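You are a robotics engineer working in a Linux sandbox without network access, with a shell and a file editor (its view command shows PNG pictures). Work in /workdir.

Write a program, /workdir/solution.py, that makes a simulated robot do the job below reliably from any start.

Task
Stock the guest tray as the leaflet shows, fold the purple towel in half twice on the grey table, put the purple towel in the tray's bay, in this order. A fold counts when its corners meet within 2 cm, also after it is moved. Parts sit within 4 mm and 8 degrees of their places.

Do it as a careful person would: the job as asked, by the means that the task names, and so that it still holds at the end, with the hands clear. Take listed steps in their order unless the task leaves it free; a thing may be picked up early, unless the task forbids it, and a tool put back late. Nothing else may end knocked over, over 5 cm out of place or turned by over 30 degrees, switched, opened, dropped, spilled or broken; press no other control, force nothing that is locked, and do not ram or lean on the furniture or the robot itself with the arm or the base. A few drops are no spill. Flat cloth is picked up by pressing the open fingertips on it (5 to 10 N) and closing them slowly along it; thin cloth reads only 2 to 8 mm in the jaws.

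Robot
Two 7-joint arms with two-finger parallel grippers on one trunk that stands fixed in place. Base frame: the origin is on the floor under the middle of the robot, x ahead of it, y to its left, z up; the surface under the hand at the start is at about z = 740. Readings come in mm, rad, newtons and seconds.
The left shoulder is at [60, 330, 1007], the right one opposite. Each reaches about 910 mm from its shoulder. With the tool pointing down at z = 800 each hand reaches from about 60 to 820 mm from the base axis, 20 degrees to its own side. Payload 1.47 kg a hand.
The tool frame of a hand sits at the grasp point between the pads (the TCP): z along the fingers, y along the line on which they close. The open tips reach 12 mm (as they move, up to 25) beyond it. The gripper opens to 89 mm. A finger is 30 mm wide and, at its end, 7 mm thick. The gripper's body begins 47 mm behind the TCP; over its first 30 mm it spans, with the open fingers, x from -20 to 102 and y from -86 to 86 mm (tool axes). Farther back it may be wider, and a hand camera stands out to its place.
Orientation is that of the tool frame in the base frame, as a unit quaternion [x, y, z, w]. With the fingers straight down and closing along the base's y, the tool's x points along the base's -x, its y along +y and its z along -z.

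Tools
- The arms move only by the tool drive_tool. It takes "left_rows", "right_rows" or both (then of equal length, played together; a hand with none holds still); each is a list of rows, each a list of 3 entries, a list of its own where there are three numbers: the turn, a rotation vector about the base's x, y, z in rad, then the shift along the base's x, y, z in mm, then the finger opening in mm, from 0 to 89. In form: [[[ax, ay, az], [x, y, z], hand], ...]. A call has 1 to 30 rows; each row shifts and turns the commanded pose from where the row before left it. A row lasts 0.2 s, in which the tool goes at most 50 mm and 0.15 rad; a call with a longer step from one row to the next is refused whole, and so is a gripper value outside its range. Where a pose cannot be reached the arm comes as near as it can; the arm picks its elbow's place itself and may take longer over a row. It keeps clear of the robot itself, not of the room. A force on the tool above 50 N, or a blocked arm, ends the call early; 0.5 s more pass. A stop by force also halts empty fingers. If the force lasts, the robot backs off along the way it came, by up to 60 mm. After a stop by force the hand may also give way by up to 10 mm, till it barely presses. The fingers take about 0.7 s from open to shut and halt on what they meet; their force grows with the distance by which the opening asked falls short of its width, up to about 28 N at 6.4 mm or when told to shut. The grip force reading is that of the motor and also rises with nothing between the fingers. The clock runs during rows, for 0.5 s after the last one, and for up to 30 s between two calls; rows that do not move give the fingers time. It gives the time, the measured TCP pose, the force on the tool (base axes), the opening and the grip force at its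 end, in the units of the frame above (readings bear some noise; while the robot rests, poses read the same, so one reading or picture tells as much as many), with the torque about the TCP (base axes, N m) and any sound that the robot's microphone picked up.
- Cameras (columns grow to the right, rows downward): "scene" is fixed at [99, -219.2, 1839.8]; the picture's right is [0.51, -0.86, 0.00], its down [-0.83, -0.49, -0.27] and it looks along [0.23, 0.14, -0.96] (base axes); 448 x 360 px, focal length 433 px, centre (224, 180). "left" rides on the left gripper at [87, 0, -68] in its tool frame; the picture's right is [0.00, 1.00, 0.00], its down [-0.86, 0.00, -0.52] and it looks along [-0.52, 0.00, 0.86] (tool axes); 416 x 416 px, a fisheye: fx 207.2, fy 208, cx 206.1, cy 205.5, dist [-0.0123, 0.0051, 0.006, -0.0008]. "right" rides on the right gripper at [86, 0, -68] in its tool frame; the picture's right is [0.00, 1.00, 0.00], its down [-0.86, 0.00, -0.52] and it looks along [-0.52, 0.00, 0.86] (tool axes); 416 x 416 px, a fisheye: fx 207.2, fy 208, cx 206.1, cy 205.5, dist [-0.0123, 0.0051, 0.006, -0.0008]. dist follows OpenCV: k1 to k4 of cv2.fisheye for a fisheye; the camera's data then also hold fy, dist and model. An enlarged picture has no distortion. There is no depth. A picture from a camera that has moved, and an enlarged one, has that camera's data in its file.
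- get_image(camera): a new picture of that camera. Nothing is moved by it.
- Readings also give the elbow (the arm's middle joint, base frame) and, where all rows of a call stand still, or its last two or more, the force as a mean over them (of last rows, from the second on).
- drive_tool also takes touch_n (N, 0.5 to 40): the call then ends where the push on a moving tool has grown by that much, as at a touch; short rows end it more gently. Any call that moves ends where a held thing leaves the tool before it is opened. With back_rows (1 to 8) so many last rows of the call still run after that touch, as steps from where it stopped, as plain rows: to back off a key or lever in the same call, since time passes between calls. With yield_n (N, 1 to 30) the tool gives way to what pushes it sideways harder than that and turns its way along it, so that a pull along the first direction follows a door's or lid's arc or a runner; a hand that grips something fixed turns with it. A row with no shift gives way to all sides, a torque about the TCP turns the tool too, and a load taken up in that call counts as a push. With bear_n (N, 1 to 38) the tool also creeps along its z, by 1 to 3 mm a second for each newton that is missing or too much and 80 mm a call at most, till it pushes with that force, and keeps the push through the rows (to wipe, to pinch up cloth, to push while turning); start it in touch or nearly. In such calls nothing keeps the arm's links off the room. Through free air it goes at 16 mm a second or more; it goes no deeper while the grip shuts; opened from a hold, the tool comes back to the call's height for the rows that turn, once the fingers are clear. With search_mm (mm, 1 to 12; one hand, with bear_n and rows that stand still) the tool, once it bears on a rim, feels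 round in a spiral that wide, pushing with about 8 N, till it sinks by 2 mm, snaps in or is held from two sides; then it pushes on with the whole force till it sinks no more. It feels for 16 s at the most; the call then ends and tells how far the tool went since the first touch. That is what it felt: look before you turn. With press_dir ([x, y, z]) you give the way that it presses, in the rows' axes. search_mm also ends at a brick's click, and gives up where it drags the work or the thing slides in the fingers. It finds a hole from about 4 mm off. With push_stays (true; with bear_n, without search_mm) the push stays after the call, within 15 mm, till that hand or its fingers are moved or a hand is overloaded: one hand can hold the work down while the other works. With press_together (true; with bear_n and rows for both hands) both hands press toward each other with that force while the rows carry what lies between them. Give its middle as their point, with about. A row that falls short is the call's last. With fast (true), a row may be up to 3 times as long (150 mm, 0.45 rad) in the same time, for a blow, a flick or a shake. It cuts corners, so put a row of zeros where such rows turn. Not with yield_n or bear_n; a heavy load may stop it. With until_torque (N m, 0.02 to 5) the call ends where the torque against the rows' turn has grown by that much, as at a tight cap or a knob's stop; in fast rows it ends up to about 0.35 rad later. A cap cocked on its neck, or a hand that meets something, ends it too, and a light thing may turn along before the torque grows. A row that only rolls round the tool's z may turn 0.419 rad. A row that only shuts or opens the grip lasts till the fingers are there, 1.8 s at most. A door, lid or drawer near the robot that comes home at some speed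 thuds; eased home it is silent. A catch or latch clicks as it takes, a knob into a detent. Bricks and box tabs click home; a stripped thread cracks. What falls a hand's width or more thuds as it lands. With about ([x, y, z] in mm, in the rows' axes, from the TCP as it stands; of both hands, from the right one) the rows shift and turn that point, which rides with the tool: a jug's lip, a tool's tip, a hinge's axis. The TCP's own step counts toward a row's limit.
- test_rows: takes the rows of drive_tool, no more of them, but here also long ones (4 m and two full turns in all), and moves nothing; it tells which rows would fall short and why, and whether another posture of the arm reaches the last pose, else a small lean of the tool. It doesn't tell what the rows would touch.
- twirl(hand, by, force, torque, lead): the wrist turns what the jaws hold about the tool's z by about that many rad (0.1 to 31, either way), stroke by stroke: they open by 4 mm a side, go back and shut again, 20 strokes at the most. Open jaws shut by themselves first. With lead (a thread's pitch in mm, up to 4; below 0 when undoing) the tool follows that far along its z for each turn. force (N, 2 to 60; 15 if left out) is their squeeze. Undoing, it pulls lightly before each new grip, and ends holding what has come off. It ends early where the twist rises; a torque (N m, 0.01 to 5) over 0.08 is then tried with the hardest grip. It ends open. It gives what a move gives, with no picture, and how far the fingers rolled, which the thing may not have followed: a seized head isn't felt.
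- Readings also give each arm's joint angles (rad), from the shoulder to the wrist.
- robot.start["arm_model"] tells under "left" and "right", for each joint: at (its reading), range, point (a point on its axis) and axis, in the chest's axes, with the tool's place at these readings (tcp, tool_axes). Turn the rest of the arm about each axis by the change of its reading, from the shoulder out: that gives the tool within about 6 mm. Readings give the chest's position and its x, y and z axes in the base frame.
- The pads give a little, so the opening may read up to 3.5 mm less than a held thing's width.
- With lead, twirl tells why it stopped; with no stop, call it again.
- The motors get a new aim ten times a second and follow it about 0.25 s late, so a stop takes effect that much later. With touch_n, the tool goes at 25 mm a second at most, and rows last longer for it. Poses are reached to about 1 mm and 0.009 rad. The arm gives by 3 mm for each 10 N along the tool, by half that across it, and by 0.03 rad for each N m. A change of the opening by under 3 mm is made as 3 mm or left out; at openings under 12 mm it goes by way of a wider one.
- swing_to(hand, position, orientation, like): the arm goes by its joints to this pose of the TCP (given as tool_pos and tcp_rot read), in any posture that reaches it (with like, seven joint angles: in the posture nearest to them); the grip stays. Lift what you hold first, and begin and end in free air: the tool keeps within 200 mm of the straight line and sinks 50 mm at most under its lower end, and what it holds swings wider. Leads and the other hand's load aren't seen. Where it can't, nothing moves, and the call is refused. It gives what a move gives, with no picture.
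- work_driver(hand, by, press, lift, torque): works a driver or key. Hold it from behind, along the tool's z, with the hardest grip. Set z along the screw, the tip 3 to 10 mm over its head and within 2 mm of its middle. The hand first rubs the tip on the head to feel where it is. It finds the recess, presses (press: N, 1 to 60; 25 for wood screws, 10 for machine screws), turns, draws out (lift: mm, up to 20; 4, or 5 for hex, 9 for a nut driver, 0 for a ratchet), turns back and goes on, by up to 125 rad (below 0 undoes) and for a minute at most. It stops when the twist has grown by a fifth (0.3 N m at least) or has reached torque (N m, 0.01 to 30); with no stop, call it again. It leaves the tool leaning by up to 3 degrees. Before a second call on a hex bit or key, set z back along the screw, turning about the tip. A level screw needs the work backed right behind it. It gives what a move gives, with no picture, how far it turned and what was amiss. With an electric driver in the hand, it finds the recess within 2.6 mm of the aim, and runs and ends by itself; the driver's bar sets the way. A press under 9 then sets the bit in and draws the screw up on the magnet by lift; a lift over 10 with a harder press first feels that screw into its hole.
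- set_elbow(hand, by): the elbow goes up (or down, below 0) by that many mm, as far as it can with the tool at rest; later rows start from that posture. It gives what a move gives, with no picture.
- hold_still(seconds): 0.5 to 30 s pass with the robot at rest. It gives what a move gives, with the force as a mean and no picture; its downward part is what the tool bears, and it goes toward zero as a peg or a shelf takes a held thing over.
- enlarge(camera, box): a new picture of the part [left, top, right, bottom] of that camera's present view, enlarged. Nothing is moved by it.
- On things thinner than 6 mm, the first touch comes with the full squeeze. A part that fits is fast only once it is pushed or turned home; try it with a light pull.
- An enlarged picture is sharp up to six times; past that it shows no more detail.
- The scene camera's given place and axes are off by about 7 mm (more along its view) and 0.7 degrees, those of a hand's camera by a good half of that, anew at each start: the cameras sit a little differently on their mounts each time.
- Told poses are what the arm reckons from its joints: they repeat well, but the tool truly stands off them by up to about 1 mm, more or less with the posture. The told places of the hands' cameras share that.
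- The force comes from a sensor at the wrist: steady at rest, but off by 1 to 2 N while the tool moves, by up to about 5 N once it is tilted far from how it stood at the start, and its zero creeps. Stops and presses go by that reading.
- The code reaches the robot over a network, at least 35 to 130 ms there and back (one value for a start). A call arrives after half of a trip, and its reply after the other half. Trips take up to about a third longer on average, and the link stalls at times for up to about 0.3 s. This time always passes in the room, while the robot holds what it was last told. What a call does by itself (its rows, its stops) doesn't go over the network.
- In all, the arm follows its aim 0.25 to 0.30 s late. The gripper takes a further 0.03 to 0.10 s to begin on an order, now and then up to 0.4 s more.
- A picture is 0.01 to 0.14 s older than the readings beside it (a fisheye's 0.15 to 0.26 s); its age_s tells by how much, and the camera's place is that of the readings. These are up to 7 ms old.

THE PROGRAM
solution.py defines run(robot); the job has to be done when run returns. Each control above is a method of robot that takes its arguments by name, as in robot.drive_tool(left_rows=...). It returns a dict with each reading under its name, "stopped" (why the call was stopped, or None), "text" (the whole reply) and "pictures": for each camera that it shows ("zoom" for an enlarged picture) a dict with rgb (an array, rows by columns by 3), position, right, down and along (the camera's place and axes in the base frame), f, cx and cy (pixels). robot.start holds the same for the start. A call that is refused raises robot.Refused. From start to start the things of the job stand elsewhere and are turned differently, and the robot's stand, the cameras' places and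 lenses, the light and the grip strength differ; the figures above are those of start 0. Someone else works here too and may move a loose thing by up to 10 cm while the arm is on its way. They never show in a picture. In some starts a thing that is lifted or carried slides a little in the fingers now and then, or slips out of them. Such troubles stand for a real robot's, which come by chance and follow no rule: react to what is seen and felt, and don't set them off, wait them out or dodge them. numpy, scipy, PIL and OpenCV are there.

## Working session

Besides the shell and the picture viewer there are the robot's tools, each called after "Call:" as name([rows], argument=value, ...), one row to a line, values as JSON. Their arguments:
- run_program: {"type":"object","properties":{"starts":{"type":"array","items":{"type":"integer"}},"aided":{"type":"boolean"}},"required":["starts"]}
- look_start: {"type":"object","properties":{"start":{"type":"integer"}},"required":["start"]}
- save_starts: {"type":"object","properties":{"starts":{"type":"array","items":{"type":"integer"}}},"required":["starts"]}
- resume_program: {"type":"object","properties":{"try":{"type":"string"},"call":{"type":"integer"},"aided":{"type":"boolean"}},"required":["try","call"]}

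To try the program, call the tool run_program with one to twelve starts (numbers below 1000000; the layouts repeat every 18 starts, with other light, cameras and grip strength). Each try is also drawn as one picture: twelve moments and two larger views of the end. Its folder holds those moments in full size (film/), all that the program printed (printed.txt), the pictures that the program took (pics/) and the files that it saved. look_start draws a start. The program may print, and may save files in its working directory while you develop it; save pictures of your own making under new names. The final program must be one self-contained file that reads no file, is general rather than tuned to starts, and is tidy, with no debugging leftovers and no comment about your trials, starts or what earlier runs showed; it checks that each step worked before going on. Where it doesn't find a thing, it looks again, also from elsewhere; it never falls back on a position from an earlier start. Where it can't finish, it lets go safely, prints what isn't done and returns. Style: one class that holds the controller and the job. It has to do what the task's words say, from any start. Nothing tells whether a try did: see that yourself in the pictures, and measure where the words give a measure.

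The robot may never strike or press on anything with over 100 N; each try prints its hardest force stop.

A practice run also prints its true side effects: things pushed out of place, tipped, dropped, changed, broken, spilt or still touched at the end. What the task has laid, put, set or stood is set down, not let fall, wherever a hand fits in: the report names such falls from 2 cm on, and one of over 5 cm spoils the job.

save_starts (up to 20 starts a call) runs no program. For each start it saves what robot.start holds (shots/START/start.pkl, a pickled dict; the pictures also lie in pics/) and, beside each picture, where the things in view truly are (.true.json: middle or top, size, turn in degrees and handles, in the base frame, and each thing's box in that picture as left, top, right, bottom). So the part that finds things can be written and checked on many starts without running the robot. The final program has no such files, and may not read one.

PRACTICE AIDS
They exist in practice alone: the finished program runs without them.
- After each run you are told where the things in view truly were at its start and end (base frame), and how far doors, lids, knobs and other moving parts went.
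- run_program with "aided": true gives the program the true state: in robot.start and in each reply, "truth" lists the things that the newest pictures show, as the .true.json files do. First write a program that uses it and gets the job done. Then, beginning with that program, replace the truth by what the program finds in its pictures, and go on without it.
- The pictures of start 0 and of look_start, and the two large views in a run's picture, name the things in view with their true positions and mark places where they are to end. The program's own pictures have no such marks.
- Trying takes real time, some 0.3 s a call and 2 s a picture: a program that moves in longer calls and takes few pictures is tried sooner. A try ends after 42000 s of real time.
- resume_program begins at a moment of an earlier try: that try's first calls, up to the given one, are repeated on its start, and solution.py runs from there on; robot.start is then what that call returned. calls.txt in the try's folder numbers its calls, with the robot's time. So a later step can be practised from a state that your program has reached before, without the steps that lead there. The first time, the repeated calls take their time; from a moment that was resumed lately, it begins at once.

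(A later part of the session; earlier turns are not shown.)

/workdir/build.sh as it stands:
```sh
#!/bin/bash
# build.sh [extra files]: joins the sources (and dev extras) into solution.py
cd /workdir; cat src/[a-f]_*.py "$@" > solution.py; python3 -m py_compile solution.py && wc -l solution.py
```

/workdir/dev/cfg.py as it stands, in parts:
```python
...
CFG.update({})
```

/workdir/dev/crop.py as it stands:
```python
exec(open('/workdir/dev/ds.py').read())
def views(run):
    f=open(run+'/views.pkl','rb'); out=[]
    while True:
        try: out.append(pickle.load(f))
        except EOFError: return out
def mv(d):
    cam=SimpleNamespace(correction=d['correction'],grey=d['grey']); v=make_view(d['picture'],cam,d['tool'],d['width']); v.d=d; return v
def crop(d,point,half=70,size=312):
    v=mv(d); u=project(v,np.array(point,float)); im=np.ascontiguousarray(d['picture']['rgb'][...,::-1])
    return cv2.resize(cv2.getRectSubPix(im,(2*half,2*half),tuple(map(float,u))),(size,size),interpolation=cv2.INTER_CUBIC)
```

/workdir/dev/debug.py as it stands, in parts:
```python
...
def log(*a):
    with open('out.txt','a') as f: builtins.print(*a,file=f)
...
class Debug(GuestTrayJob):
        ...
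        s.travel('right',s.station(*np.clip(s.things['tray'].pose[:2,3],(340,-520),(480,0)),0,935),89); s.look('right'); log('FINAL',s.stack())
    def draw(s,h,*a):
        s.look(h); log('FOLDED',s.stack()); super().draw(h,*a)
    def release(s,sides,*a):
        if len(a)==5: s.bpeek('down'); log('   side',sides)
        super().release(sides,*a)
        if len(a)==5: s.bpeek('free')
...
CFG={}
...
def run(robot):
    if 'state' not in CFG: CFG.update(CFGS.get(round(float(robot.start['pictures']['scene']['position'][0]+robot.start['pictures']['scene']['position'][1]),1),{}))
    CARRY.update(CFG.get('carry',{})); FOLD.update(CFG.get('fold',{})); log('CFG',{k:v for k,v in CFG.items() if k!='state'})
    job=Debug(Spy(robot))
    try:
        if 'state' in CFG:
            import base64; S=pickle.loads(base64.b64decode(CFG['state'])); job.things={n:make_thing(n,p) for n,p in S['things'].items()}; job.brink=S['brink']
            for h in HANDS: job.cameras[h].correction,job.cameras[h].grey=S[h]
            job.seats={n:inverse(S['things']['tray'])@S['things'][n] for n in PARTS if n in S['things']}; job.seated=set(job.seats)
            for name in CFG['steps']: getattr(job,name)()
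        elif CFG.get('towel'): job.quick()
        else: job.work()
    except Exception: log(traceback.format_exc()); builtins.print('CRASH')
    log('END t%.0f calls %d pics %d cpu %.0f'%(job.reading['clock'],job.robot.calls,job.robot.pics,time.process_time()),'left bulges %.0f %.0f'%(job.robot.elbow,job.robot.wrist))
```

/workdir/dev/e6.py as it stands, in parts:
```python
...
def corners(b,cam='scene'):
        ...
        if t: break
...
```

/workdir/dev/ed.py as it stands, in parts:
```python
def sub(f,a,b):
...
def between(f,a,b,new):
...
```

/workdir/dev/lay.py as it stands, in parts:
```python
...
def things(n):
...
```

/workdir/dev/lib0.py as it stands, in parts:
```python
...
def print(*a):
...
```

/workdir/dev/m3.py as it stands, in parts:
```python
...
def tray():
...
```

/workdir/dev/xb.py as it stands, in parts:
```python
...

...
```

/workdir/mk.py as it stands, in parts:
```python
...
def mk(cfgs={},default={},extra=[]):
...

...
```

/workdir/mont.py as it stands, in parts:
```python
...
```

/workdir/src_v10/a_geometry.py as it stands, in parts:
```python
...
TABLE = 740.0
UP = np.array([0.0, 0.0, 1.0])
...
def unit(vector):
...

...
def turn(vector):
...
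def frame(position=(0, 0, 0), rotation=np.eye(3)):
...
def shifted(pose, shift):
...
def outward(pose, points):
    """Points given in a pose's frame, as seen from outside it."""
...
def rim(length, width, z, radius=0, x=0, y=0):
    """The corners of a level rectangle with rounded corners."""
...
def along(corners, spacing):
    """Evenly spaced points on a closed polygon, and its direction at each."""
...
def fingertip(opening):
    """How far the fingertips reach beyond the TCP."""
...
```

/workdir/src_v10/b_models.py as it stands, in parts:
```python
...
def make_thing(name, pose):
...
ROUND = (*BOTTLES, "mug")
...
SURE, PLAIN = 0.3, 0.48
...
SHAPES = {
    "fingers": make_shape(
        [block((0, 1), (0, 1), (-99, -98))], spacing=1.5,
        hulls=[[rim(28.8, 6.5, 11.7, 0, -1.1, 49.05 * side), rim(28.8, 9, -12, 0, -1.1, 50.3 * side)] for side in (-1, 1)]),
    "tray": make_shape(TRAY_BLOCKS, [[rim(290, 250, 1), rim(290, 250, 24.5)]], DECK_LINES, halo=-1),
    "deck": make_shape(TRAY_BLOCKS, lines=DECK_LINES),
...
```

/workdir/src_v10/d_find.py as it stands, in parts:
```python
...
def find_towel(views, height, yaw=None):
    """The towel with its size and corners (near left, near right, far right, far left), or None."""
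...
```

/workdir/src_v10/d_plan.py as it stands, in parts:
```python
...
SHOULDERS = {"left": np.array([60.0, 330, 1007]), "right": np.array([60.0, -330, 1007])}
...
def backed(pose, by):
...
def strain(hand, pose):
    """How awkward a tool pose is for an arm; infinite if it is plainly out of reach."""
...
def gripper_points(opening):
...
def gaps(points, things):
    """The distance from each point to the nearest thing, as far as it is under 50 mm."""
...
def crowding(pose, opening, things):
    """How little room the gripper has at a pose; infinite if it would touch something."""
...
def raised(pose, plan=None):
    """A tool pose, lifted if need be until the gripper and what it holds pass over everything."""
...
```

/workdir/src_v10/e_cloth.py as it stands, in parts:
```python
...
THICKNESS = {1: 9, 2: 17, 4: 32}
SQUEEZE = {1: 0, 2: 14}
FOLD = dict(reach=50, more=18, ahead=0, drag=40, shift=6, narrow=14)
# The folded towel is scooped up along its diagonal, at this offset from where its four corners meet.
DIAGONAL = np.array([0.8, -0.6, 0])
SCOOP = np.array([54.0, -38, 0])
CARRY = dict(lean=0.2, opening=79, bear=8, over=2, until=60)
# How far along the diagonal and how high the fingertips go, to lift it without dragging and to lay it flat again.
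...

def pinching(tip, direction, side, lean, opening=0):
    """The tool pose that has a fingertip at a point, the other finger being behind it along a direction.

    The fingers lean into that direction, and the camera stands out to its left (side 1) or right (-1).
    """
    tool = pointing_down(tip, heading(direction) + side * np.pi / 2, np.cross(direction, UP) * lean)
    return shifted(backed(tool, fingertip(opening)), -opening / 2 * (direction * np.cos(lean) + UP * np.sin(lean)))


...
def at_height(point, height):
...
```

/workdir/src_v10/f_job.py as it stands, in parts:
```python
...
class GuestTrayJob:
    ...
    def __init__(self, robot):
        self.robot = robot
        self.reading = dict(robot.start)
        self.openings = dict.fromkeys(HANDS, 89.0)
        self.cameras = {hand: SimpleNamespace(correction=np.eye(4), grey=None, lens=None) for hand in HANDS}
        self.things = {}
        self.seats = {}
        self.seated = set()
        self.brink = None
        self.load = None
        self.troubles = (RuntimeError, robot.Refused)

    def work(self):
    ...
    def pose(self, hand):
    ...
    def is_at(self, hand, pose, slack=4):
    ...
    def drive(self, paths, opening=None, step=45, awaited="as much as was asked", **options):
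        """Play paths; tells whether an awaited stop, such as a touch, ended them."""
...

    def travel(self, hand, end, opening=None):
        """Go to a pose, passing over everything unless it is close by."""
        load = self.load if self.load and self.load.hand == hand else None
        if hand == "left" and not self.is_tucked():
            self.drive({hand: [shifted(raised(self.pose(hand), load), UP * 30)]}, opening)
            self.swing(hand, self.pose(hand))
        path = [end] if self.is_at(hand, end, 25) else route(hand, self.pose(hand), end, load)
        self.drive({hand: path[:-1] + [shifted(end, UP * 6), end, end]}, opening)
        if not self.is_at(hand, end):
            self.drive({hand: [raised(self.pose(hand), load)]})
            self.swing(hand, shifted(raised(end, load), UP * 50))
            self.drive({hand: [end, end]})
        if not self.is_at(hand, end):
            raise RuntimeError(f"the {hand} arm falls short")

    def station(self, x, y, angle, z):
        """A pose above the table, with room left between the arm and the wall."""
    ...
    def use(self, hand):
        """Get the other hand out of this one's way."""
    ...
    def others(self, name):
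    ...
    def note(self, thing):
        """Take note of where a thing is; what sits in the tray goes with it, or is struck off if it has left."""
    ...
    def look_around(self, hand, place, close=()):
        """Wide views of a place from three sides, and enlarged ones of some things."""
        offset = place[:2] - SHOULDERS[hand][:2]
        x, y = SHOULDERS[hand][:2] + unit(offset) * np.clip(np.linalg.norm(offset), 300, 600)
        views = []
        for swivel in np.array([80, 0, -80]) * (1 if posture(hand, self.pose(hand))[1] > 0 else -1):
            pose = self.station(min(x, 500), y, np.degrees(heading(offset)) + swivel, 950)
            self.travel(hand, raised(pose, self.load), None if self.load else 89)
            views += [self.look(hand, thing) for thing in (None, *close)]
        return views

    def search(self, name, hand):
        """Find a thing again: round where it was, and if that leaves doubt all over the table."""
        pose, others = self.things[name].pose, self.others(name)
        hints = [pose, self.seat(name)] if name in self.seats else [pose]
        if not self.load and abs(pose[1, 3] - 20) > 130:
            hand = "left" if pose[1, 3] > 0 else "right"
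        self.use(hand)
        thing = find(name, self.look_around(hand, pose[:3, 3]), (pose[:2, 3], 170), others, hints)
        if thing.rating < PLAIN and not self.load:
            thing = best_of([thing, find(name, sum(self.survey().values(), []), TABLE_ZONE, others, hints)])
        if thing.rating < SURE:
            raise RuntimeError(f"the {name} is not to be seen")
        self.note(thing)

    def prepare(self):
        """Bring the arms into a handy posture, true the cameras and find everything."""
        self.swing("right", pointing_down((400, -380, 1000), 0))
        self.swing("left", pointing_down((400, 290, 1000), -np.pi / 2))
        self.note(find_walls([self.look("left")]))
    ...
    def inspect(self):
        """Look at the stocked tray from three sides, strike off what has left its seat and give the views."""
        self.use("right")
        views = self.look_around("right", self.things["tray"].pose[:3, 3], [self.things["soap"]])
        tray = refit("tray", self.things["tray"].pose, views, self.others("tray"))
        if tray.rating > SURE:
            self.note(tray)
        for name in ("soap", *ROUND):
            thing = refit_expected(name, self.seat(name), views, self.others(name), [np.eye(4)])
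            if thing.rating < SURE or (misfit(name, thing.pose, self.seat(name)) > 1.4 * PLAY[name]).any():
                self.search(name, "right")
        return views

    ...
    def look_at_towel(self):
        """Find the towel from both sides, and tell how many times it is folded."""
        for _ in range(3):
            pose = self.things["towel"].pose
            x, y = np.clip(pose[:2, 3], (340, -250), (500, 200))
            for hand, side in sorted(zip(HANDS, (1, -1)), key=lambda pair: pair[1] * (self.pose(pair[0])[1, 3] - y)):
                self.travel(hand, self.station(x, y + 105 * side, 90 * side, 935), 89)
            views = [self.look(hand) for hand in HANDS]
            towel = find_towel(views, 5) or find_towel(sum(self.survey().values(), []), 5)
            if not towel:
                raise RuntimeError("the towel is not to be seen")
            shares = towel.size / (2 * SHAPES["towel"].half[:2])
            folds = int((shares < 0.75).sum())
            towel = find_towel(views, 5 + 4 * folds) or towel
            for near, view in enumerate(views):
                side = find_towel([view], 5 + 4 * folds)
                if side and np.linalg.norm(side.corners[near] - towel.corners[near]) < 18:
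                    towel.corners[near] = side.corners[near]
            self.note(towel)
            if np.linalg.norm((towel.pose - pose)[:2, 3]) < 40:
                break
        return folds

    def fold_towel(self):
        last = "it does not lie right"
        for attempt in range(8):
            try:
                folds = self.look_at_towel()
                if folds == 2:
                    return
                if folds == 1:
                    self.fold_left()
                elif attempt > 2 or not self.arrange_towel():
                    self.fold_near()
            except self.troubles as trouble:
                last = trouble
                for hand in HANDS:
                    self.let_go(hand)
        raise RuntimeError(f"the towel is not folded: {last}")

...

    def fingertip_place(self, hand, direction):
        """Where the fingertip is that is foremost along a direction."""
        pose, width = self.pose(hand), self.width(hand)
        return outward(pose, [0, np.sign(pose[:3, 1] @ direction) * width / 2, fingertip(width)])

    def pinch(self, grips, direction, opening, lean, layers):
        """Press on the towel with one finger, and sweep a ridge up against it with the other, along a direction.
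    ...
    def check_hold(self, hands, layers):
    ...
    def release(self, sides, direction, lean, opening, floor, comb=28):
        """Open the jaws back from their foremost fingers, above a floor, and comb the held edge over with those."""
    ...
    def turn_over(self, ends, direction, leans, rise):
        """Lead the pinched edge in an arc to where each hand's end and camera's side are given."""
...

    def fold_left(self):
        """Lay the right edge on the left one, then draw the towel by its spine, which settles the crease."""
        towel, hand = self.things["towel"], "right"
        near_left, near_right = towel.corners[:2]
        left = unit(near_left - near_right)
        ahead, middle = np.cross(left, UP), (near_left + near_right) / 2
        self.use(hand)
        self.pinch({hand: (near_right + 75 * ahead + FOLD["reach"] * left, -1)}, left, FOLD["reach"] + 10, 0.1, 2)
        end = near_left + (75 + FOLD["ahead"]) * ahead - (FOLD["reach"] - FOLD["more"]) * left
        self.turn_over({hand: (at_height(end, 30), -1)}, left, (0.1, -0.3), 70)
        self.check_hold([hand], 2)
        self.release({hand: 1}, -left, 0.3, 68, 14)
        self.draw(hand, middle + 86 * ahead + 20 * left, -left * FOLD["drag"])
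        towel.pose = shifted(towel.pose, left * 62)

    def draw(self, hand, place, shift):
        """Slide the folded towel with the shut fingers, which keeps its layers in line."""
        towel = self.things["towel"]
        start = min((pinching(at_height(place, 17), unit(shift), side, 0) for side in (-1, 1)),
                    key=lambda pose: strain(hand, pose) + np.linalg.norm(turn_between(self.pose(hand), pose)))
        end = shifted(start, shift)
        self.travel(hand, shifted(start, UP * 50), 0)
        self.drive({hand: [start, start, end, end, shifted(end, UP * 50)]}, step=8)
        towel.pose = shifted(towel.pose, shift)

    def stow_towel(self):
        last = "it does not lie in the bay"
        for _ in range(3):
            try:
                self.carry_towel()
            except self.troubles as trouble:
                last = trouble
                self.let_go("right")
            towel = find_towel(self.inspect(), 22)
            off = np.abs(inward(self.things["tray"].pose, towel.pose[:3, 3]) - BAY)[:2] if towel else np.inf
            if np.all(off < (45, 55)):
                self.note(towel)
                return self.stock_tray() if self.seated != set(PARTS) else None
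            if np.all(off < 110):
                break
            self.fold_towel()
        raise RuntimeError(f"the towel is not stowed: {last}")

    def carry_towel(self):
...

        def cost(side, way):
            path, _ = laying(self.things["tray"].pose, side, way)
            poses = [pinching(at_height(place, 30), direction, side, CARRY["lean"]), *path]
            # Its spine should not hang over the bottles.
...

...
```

View /workdir/v/a.png

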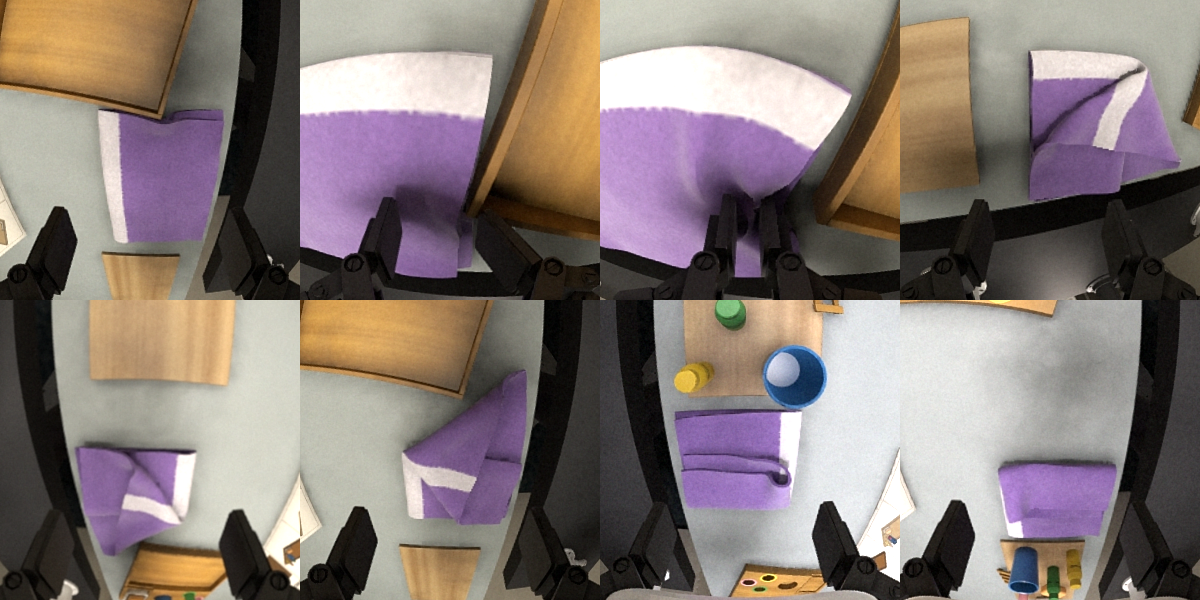

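```bash
cd /workdir && cat dev/ed.py && python3 - <<'E'
exec(open('/workdir/dev/ed.py').read())
sub(E,'SQUEEZE = {1: 0, 2: 14}\nFOLD = dict(reach=50, more=18, ahead=0, drag=40, shift=6, narrow=14)','SQUEEZE = {1: 0, 2: 12}\nFOLD = dict(reach=50, more=7, ahead=0, shift=8, narrow=11, bear=4)')
sub(E,'CARRY = dict(lean=0.2, opening=79, bear=8,','CARRY = dict(lean=0.2, opening=79, bear=9,')
sub(E,'def pinching(','''def room_shift(towel, tool, opening, things, brink):
    """How to slide the folded towel ahead so that the right hand has room at a pose on it, or None if it has."""
    gripper = outward(tool, gripper_points(opening))
    tips = gripper[gripper[:, 2] < TABLE + 12]
    edges = outward(towel.pose, along(rim(*towel.size, 4), 20)[0])

    def lack(shift):
        lacks = [9 - gaps(gripper + shift, things), 3 - gaps(edges + shift, things), brink + 8 - (tips + shift)[:, 0]]
        return max(0, np.concatenate(lacks).max())

    def cost(shift):
        far = max(np.linalg.norm((towel.corners[0] + shift - SHOULDERS["right"])[:2]) - 600, 0)
        return lack(shift) + lack(shift + [-6, 0, 0]) / 2 + np.linalg.norm(shift) / 25 + far / 8

    # It is pulled by its far end, along a line through its middle.
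    cone = np.arctan2(towel.size[1] / 2 - 22, PULL)
    best = min((towel.pose[:3, :3] @ turn(UP * angle) @ [length, 0, 0]
                for angle, length in product(np.linspace(-cone, cone, 9), range(30, 151, 15))), key=cost)
    return best if lack(np.zeros(3)) > lack(best) + 3 else None


def pinching(''')
sub(E,'# The folded towel is scooped','# How far ahead of its middle the folded towel is pressed on to pull it along.\nPULL = 62\n# The folded towel is scooped')
between(F,'    def fold_left(self):','    def stow_towel(self):','''    def fold_left(self):
        """Lay the right edge on the left one, unless room has to be made for that first."""
        towel, hand = self.things["towel"], "right"
        near_left, near_right = towel.corners[:2]
        left = unit(near_left - near_right)
        ahead = np.cross(left, UP)
        place = near_right + 75 * ahead + FOLD["reach"] * left
        self.use(hand)
        if self.make_room(pinching(at_height(place, 6), left, -1, 0.1, 60), 60, 2):
            return
        self.pinch({hand: (place, -1)}, left, FOLD["reach"] + 10, 0.1, 2)
        end = near_left + (75 + FOLD["ahead"]) * ahead - (FOLD["reach"] - FOLD["more"]) * left
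        self.turn_over({hand: (at_height(end, 30), -1)}, left, (0.1, -0.3), 70)
        self.check_hold([hand], 2)
        self.release({hand: 1}, -left, 0.3, 68, 14)
        towel.pose = shifted(towel.pose, left * 62)

    def make_room(self, tool, opening, layers):
        """Pull the folded towel along by its crease if the right hand lacks room at a pose; tells whether it did."""
        towel, hand = self.things["towel"], "right"
        shift = room_shift(towel, tool, opening, self.others("towel"), self.brink) if self.pulls < 5 else None
        if shift is None:
            return False
        ahead = towel.pose[:3, 0]
        place = towel.corners[:2].mean(0) + ahead * SHAPES["towel"].half[0] / 2 + shift * PULL / (shift @ ahead)
        start = min((pinching(at_height(place, THICKNESS[layers]), unit(shift), side, 0) for side in (-1, 1)),
                    key=lambda pose: sum(strain(hand, each) + crowding(shifted(each, UP * 20), 0, self.others("towel"))
                                         for each in (pose, shifted(pose, shift))))
        self.pulls += 1
        self.slide(hand, start, frame(shift), 0)
        return True

''')
between(F,'        self.use(hand)\n        self.travel(hand, start, 50)','    def fingertip_place','''        self.use(hand)
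        self.slide(hand, start, move, 50)
        return True

    def slide(self, hand, start, move, opening):
        """Press lightly on the towel at a pose and take it along on a move over the table."""
        self.travel(hand, start, opening)
        self.drive({hand: [start] * 5 + [move @ start] * 2}, step=8, bear_n=FOLD["bear"])
        self.drive({hand: [shifted(self.pose(hand), UP * 40)]}, step=20)
        self.things["towel"].pose = move @ self.things["towel"].pose

''')
between(F,'        towel, hand = self.things["towel"], "right"\n        self.use(hand)\n        if towel.corners[0, 0] < self.brink + 35:','        def cost(side, way):','''        hand, others = "right", [thing for thing in self.others("towel") if thing.name != "tray"]
        while True:
            towel = self.things["towel"]
            place, direction = towel.corners[0] + towel.pose[:3, :3] @ SCOOP, towel.pose[:3, :3] @ DIAGONAL
            self.use(hand)
            if not self.make_room(pinching(at_height(place, 12), direction, -1, 0.12, 79), 79, 4):
                break
            self.look_at_towel()

''')
sub(F,'        self.load = None\n        self.troubles','        self.load = None\n        self.pulls = 0\n        self.troubles')
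sub(F,'for attempt in range(8):','for attempt in range(10):')
# looking does not need the exact pose
sub(F,'def travel(self, hand, end, opening=None):\n        """Go to a pose, passing','def travel(self, hand, end, opening=None, slack=4):\n        """Go to a pose, passing')
sub(F,'        if not self.is_at(hand, end):\n            self.drive({hand: [raised(self.pose(hand), load)]})','        if not self.is_at(hand, end, slack):\n            self.drive({hand: [raised(self.pose(hand), load)]})')
sub(F,'        if not self.is_at(hand, end):\n            raise RuntimeError(f"the {hand} arm falls short")','        if not self.is_at(hand, end, slack):\n            raise RuntimeError(f"the {hand} arm falls short")')
sub(F,'self.travel(hand, raised(pose, self.load), None if self.load else 89)','self.travel(hand, raised(pose, self.load), None if self.load else 89, 50)')
sub(F,'self.travel(hand, self.station(x, y + 105 * side, 90 * side, 935), 89)','self.travel(hand, self.station(x, y + 105 * side, 90 * side, 935), 89, 30)')
sub(F,'''        if tray.rating > SURE:
            self.note(tray)
        for name in ("soap", *ROUND):''','''        if tray.rating > SURE:
            self.note(tray)
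        else:
            self.search("tray", "right")
        for name in ("soap", *ROUND):''')
G='/workdir/dev/debug.py'
between(G,'    def draw(s,h,*a):','    def release(s,sides,*a):','''    def slide(s,h,start,move,o):
        d=s.drive
        def dr(p,*a,**k):
            r=d(p,*a,**k)
            if 'bear_n' in k: log('    SLIDE',(move@start-start)[:2,3],'tip %.1f'%(backed(s.pose(h),-fingertip(o))[2,3]-740),s.reading[h+'_ft_force'])
            return r
        s.drive=dr
        try: super().slide(h,start,move,o)
        finally: del s.drive
    def make_room(s,tool,o,n):
        if n==2 and CFG.get('force') and not s.pulls:
            global room_shift
            rs=room_shift; room_shift=lambda *a: np.array([*CFG['force'],0.])
            try: return super().make_room(tool,o,n)
            finally: room_shift=rs
        return super().make_room(tool,o,n)
''')
sub(G,"CARRY.update(CFG.get('carry',{}));","CARRY.update(CFG.get('carry',{})); SQUEEZE[2]=CFG.get('squeeze',SQUEEZE[2]);")
E
grep -n "draw" src/*.py dev/debug.py; sed -n '/def arrange_towel/,/def fingertip_place/p' src/f_job.py
```

```text
def sub(f,a,b):
    s=open(f).read(); assert s.count(a)==1,(f,a,s.count(a)); open(f,'w').write(s.replace(a,b))
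def between(f,a,b,new):
    s=open(f).read(); i=s.index(a); j=s.index(b,i); open(f,'w').write(s[:i]+new+s[j:])
A,B,C,D,P,E,F=['/workdir/src/'+n+'.py' for n in 'a_geometry b_models c_vision d_find d_plan e_cloth f_job'.split()]
src/f_job.py:50:        """Whether the left elbow leans inward, away from the wall beside it, or will as the arm draws back."""
    def arrange_towel(self):
        """Slide the flat towel to where there is room to fold it; tells whether that was needed."""
        towel, others = self.things["towel"], self.others("towel")
        spot = towel_spot(towel, others, self.brink)
        if spot is None:
            return False
        way = inward(towel.pose, spot[:3, 3])[:2]
        lead = way / max(15, np.abs(way).max()) * (towel.size / 2 - 60)
        point, move = outward(towel.pose, [*lead, 9 + fingertip(50)]), spot @ inverse(towel.pose)
        options = [(hand, pointing_down(point, yaw)) for hand in HANDS for yaw in np.arange(4) * np.pi / 2]
        hand, start = min(options, key=lambda option: sum(
            strain(option[0], pose) + crowding(pose, 50, others) for pose in (option[1], move @ option[1])))
        self.use(hand)
        self.slide(hand, start, move, 50)
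        return True

    def slide(self, hand, start, move, opening):
        """Press lightly on the towel at a pose and take it along on a move over the table."""
        self.travel(hand, start, opening)
        self.drive({hand: [start] * 5 + [move @ start] * 2}, step=8, bear_n=FOLD["bear"])
        self.drive({hand: [shifted(self.pose(hand), UP * 40)]}, step=20)
        self.things["towel"].pose = move @ self.things["towel"].pose

    def fingertip_place(self, hand, direction):
```

```bash
cd /workdir && python3 - <<'E'
exec(open('/workdir/dev/ed.py').read())
sub(E,'''    edges = outward(towel.pose, along(rim(*towel.size, 4), 20)[0])
''','''    edges = outward(towel.pose, along(rim(SHAPES["towel"].half[0], towel.size[1], 4), 20)[0])
''')
sub(F,'''            self.note(towel)
            if np.linalg.norm((towel.pose - pose)[:2, 3]) < 40:''','''            if folds:
                # Its white stripe may lie along the crease, so the middle is reckoned from the near edge.
                towel.pose[:2, 3] = (towel.corners[:2].mean(0) + towel.pose[:3, 0] * SHAPES["towel"].half[0] / 2)[:2]
            self.note(towel)
            if np.linalg.norm((towel.pose - pose)[:2, 3]) < 40:''')
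sub(F,'''        ahead = towel.pose[:3, 0]
        place = towel.corners[:2].mean(0) + ahead * SHAPES["towel"].half[0] / 2 + shift * PULL / (shift @ ahead)
''','''        place = towel.pose[:3, 3] + shift * PULL / (shift @ towel.pose[:3, 0])
''')
E
./build.sh; cat > dev/t30.py <<'E'
exec(open('/workdir/dev/crop.py').read())
import sys,time
for run,ks in [('056_start15',(69,70)),('058_start1',(23,24)),('058_start3',(22,23)),('058_start14',(19,20)),('058_start14',(23,24)),('058_start2',(23,24))]:
    D=views('runs/'+run); V=[mv(D[k]) for k in ks]; t=find_towel(V,9); 
    t.pose[:2,3]=(t.corners[:2].mean(0)+t.pose[:3,0]*86.5)[:2]
    th=[make_thing(n,p) for n,p in D[ks[1]]['things'].items() if n!='towel']; brink=230 if D[-1]['things']['leaflet'][0,3]<640 else 280
    nl,nr=t.corners[:2]; left=unit(nl-nr); ahead=np.cross(left,UP); t0=time.time()
    if t.size[1]>180: s=room_shift(t,pinching(at_height(nr+75*ahead+50*left,6),left,-1,0.1,60),60,th,brink)
    else: s=room_shift(t,pinching(at_height(nl+t.pose[:3,:3]@SCOOP,12),t.pose[:3,:3]@DIAGONAL,-1,0.12,79),79,th,brink)
    print(run,t.size.round(),nl.round(),s if s is None else s.round(),'%.1fs'%(time.time()-t0))
E
head -5 dev/ds.py; python3 dev/t30.py
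```

```text
1680 solution.py
import pickle,glob,sys,os,time
sys.path.insert(0,'/workdir')
from mont import mont
for f in sorted(glob.glob('/workdir/src/[a-d]_*.py')): exec(compile(open(f).read(),f,'exec'))
np.set_printoptions(precision=2,suppress=True,linewidth=170)Traceback (most recent call last):
  File "/workdir/dev/t30.py", line 8, in <module>
    if t.size[1]>180: s=room_shift(t,pinching(at_height(nr+75*ahead+50*left,6),left,-1,0.1,60),60,th,brink)
                        ^^^^^^^^^^
NameError: name 'room_shift' is not defined
```

```bash
cd /workdir && sed -i 's/\[a-d\]_/[a-e]_/' dev/ds.py && python3 dev/t30.py
```

```text
056_start15 [144. 245.] [236. 170. 749.] [42. 43.  0.] 0.6s
058_start1 [176. 138.] [295.  48. 749.] [ 23. -19.   0.] 0.3s
058_start3 [180. 131.] [234. 118. 749.] [ 40. -20.   0.] 0.2s
058_start14 [143. 248.] [247. 100. 749.] None 0.4s
058_start14 [182. 135.] [243. 118. 749.] [ 55. -51.   0.] 0.3s
058_start2 [173. 138.] [236.  58. 749.] [ 36. -27.   0.] 0.2s
```

```bash
cd /workdir && python3 - <<'E'
import mk
S=[0,1,2,3,8,10,11,12,13,14,17,35]
c={}
for i,s in enumerate(S):
    q=[12,12,14][i%3]; c[s]=dict(towel=1,tag='sq%d'%q,squeeze=q)
c[10].update(squeeze=12,tag='sq12'); c[8].update(squeeze=14,tag='sq14')
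for s,f in {3:(45,30),11:(70,-30),13:(40,-45),17:(50,0)}.items(): c[s]['force']=f; c[s]['tag']+=' f%d,%d'%f
mk.mk(c)
E
```

```text
1862 solution.py
[0, 1, 2, 3, 8, 10, 11, 12, 13, 14, 17, 35]
```

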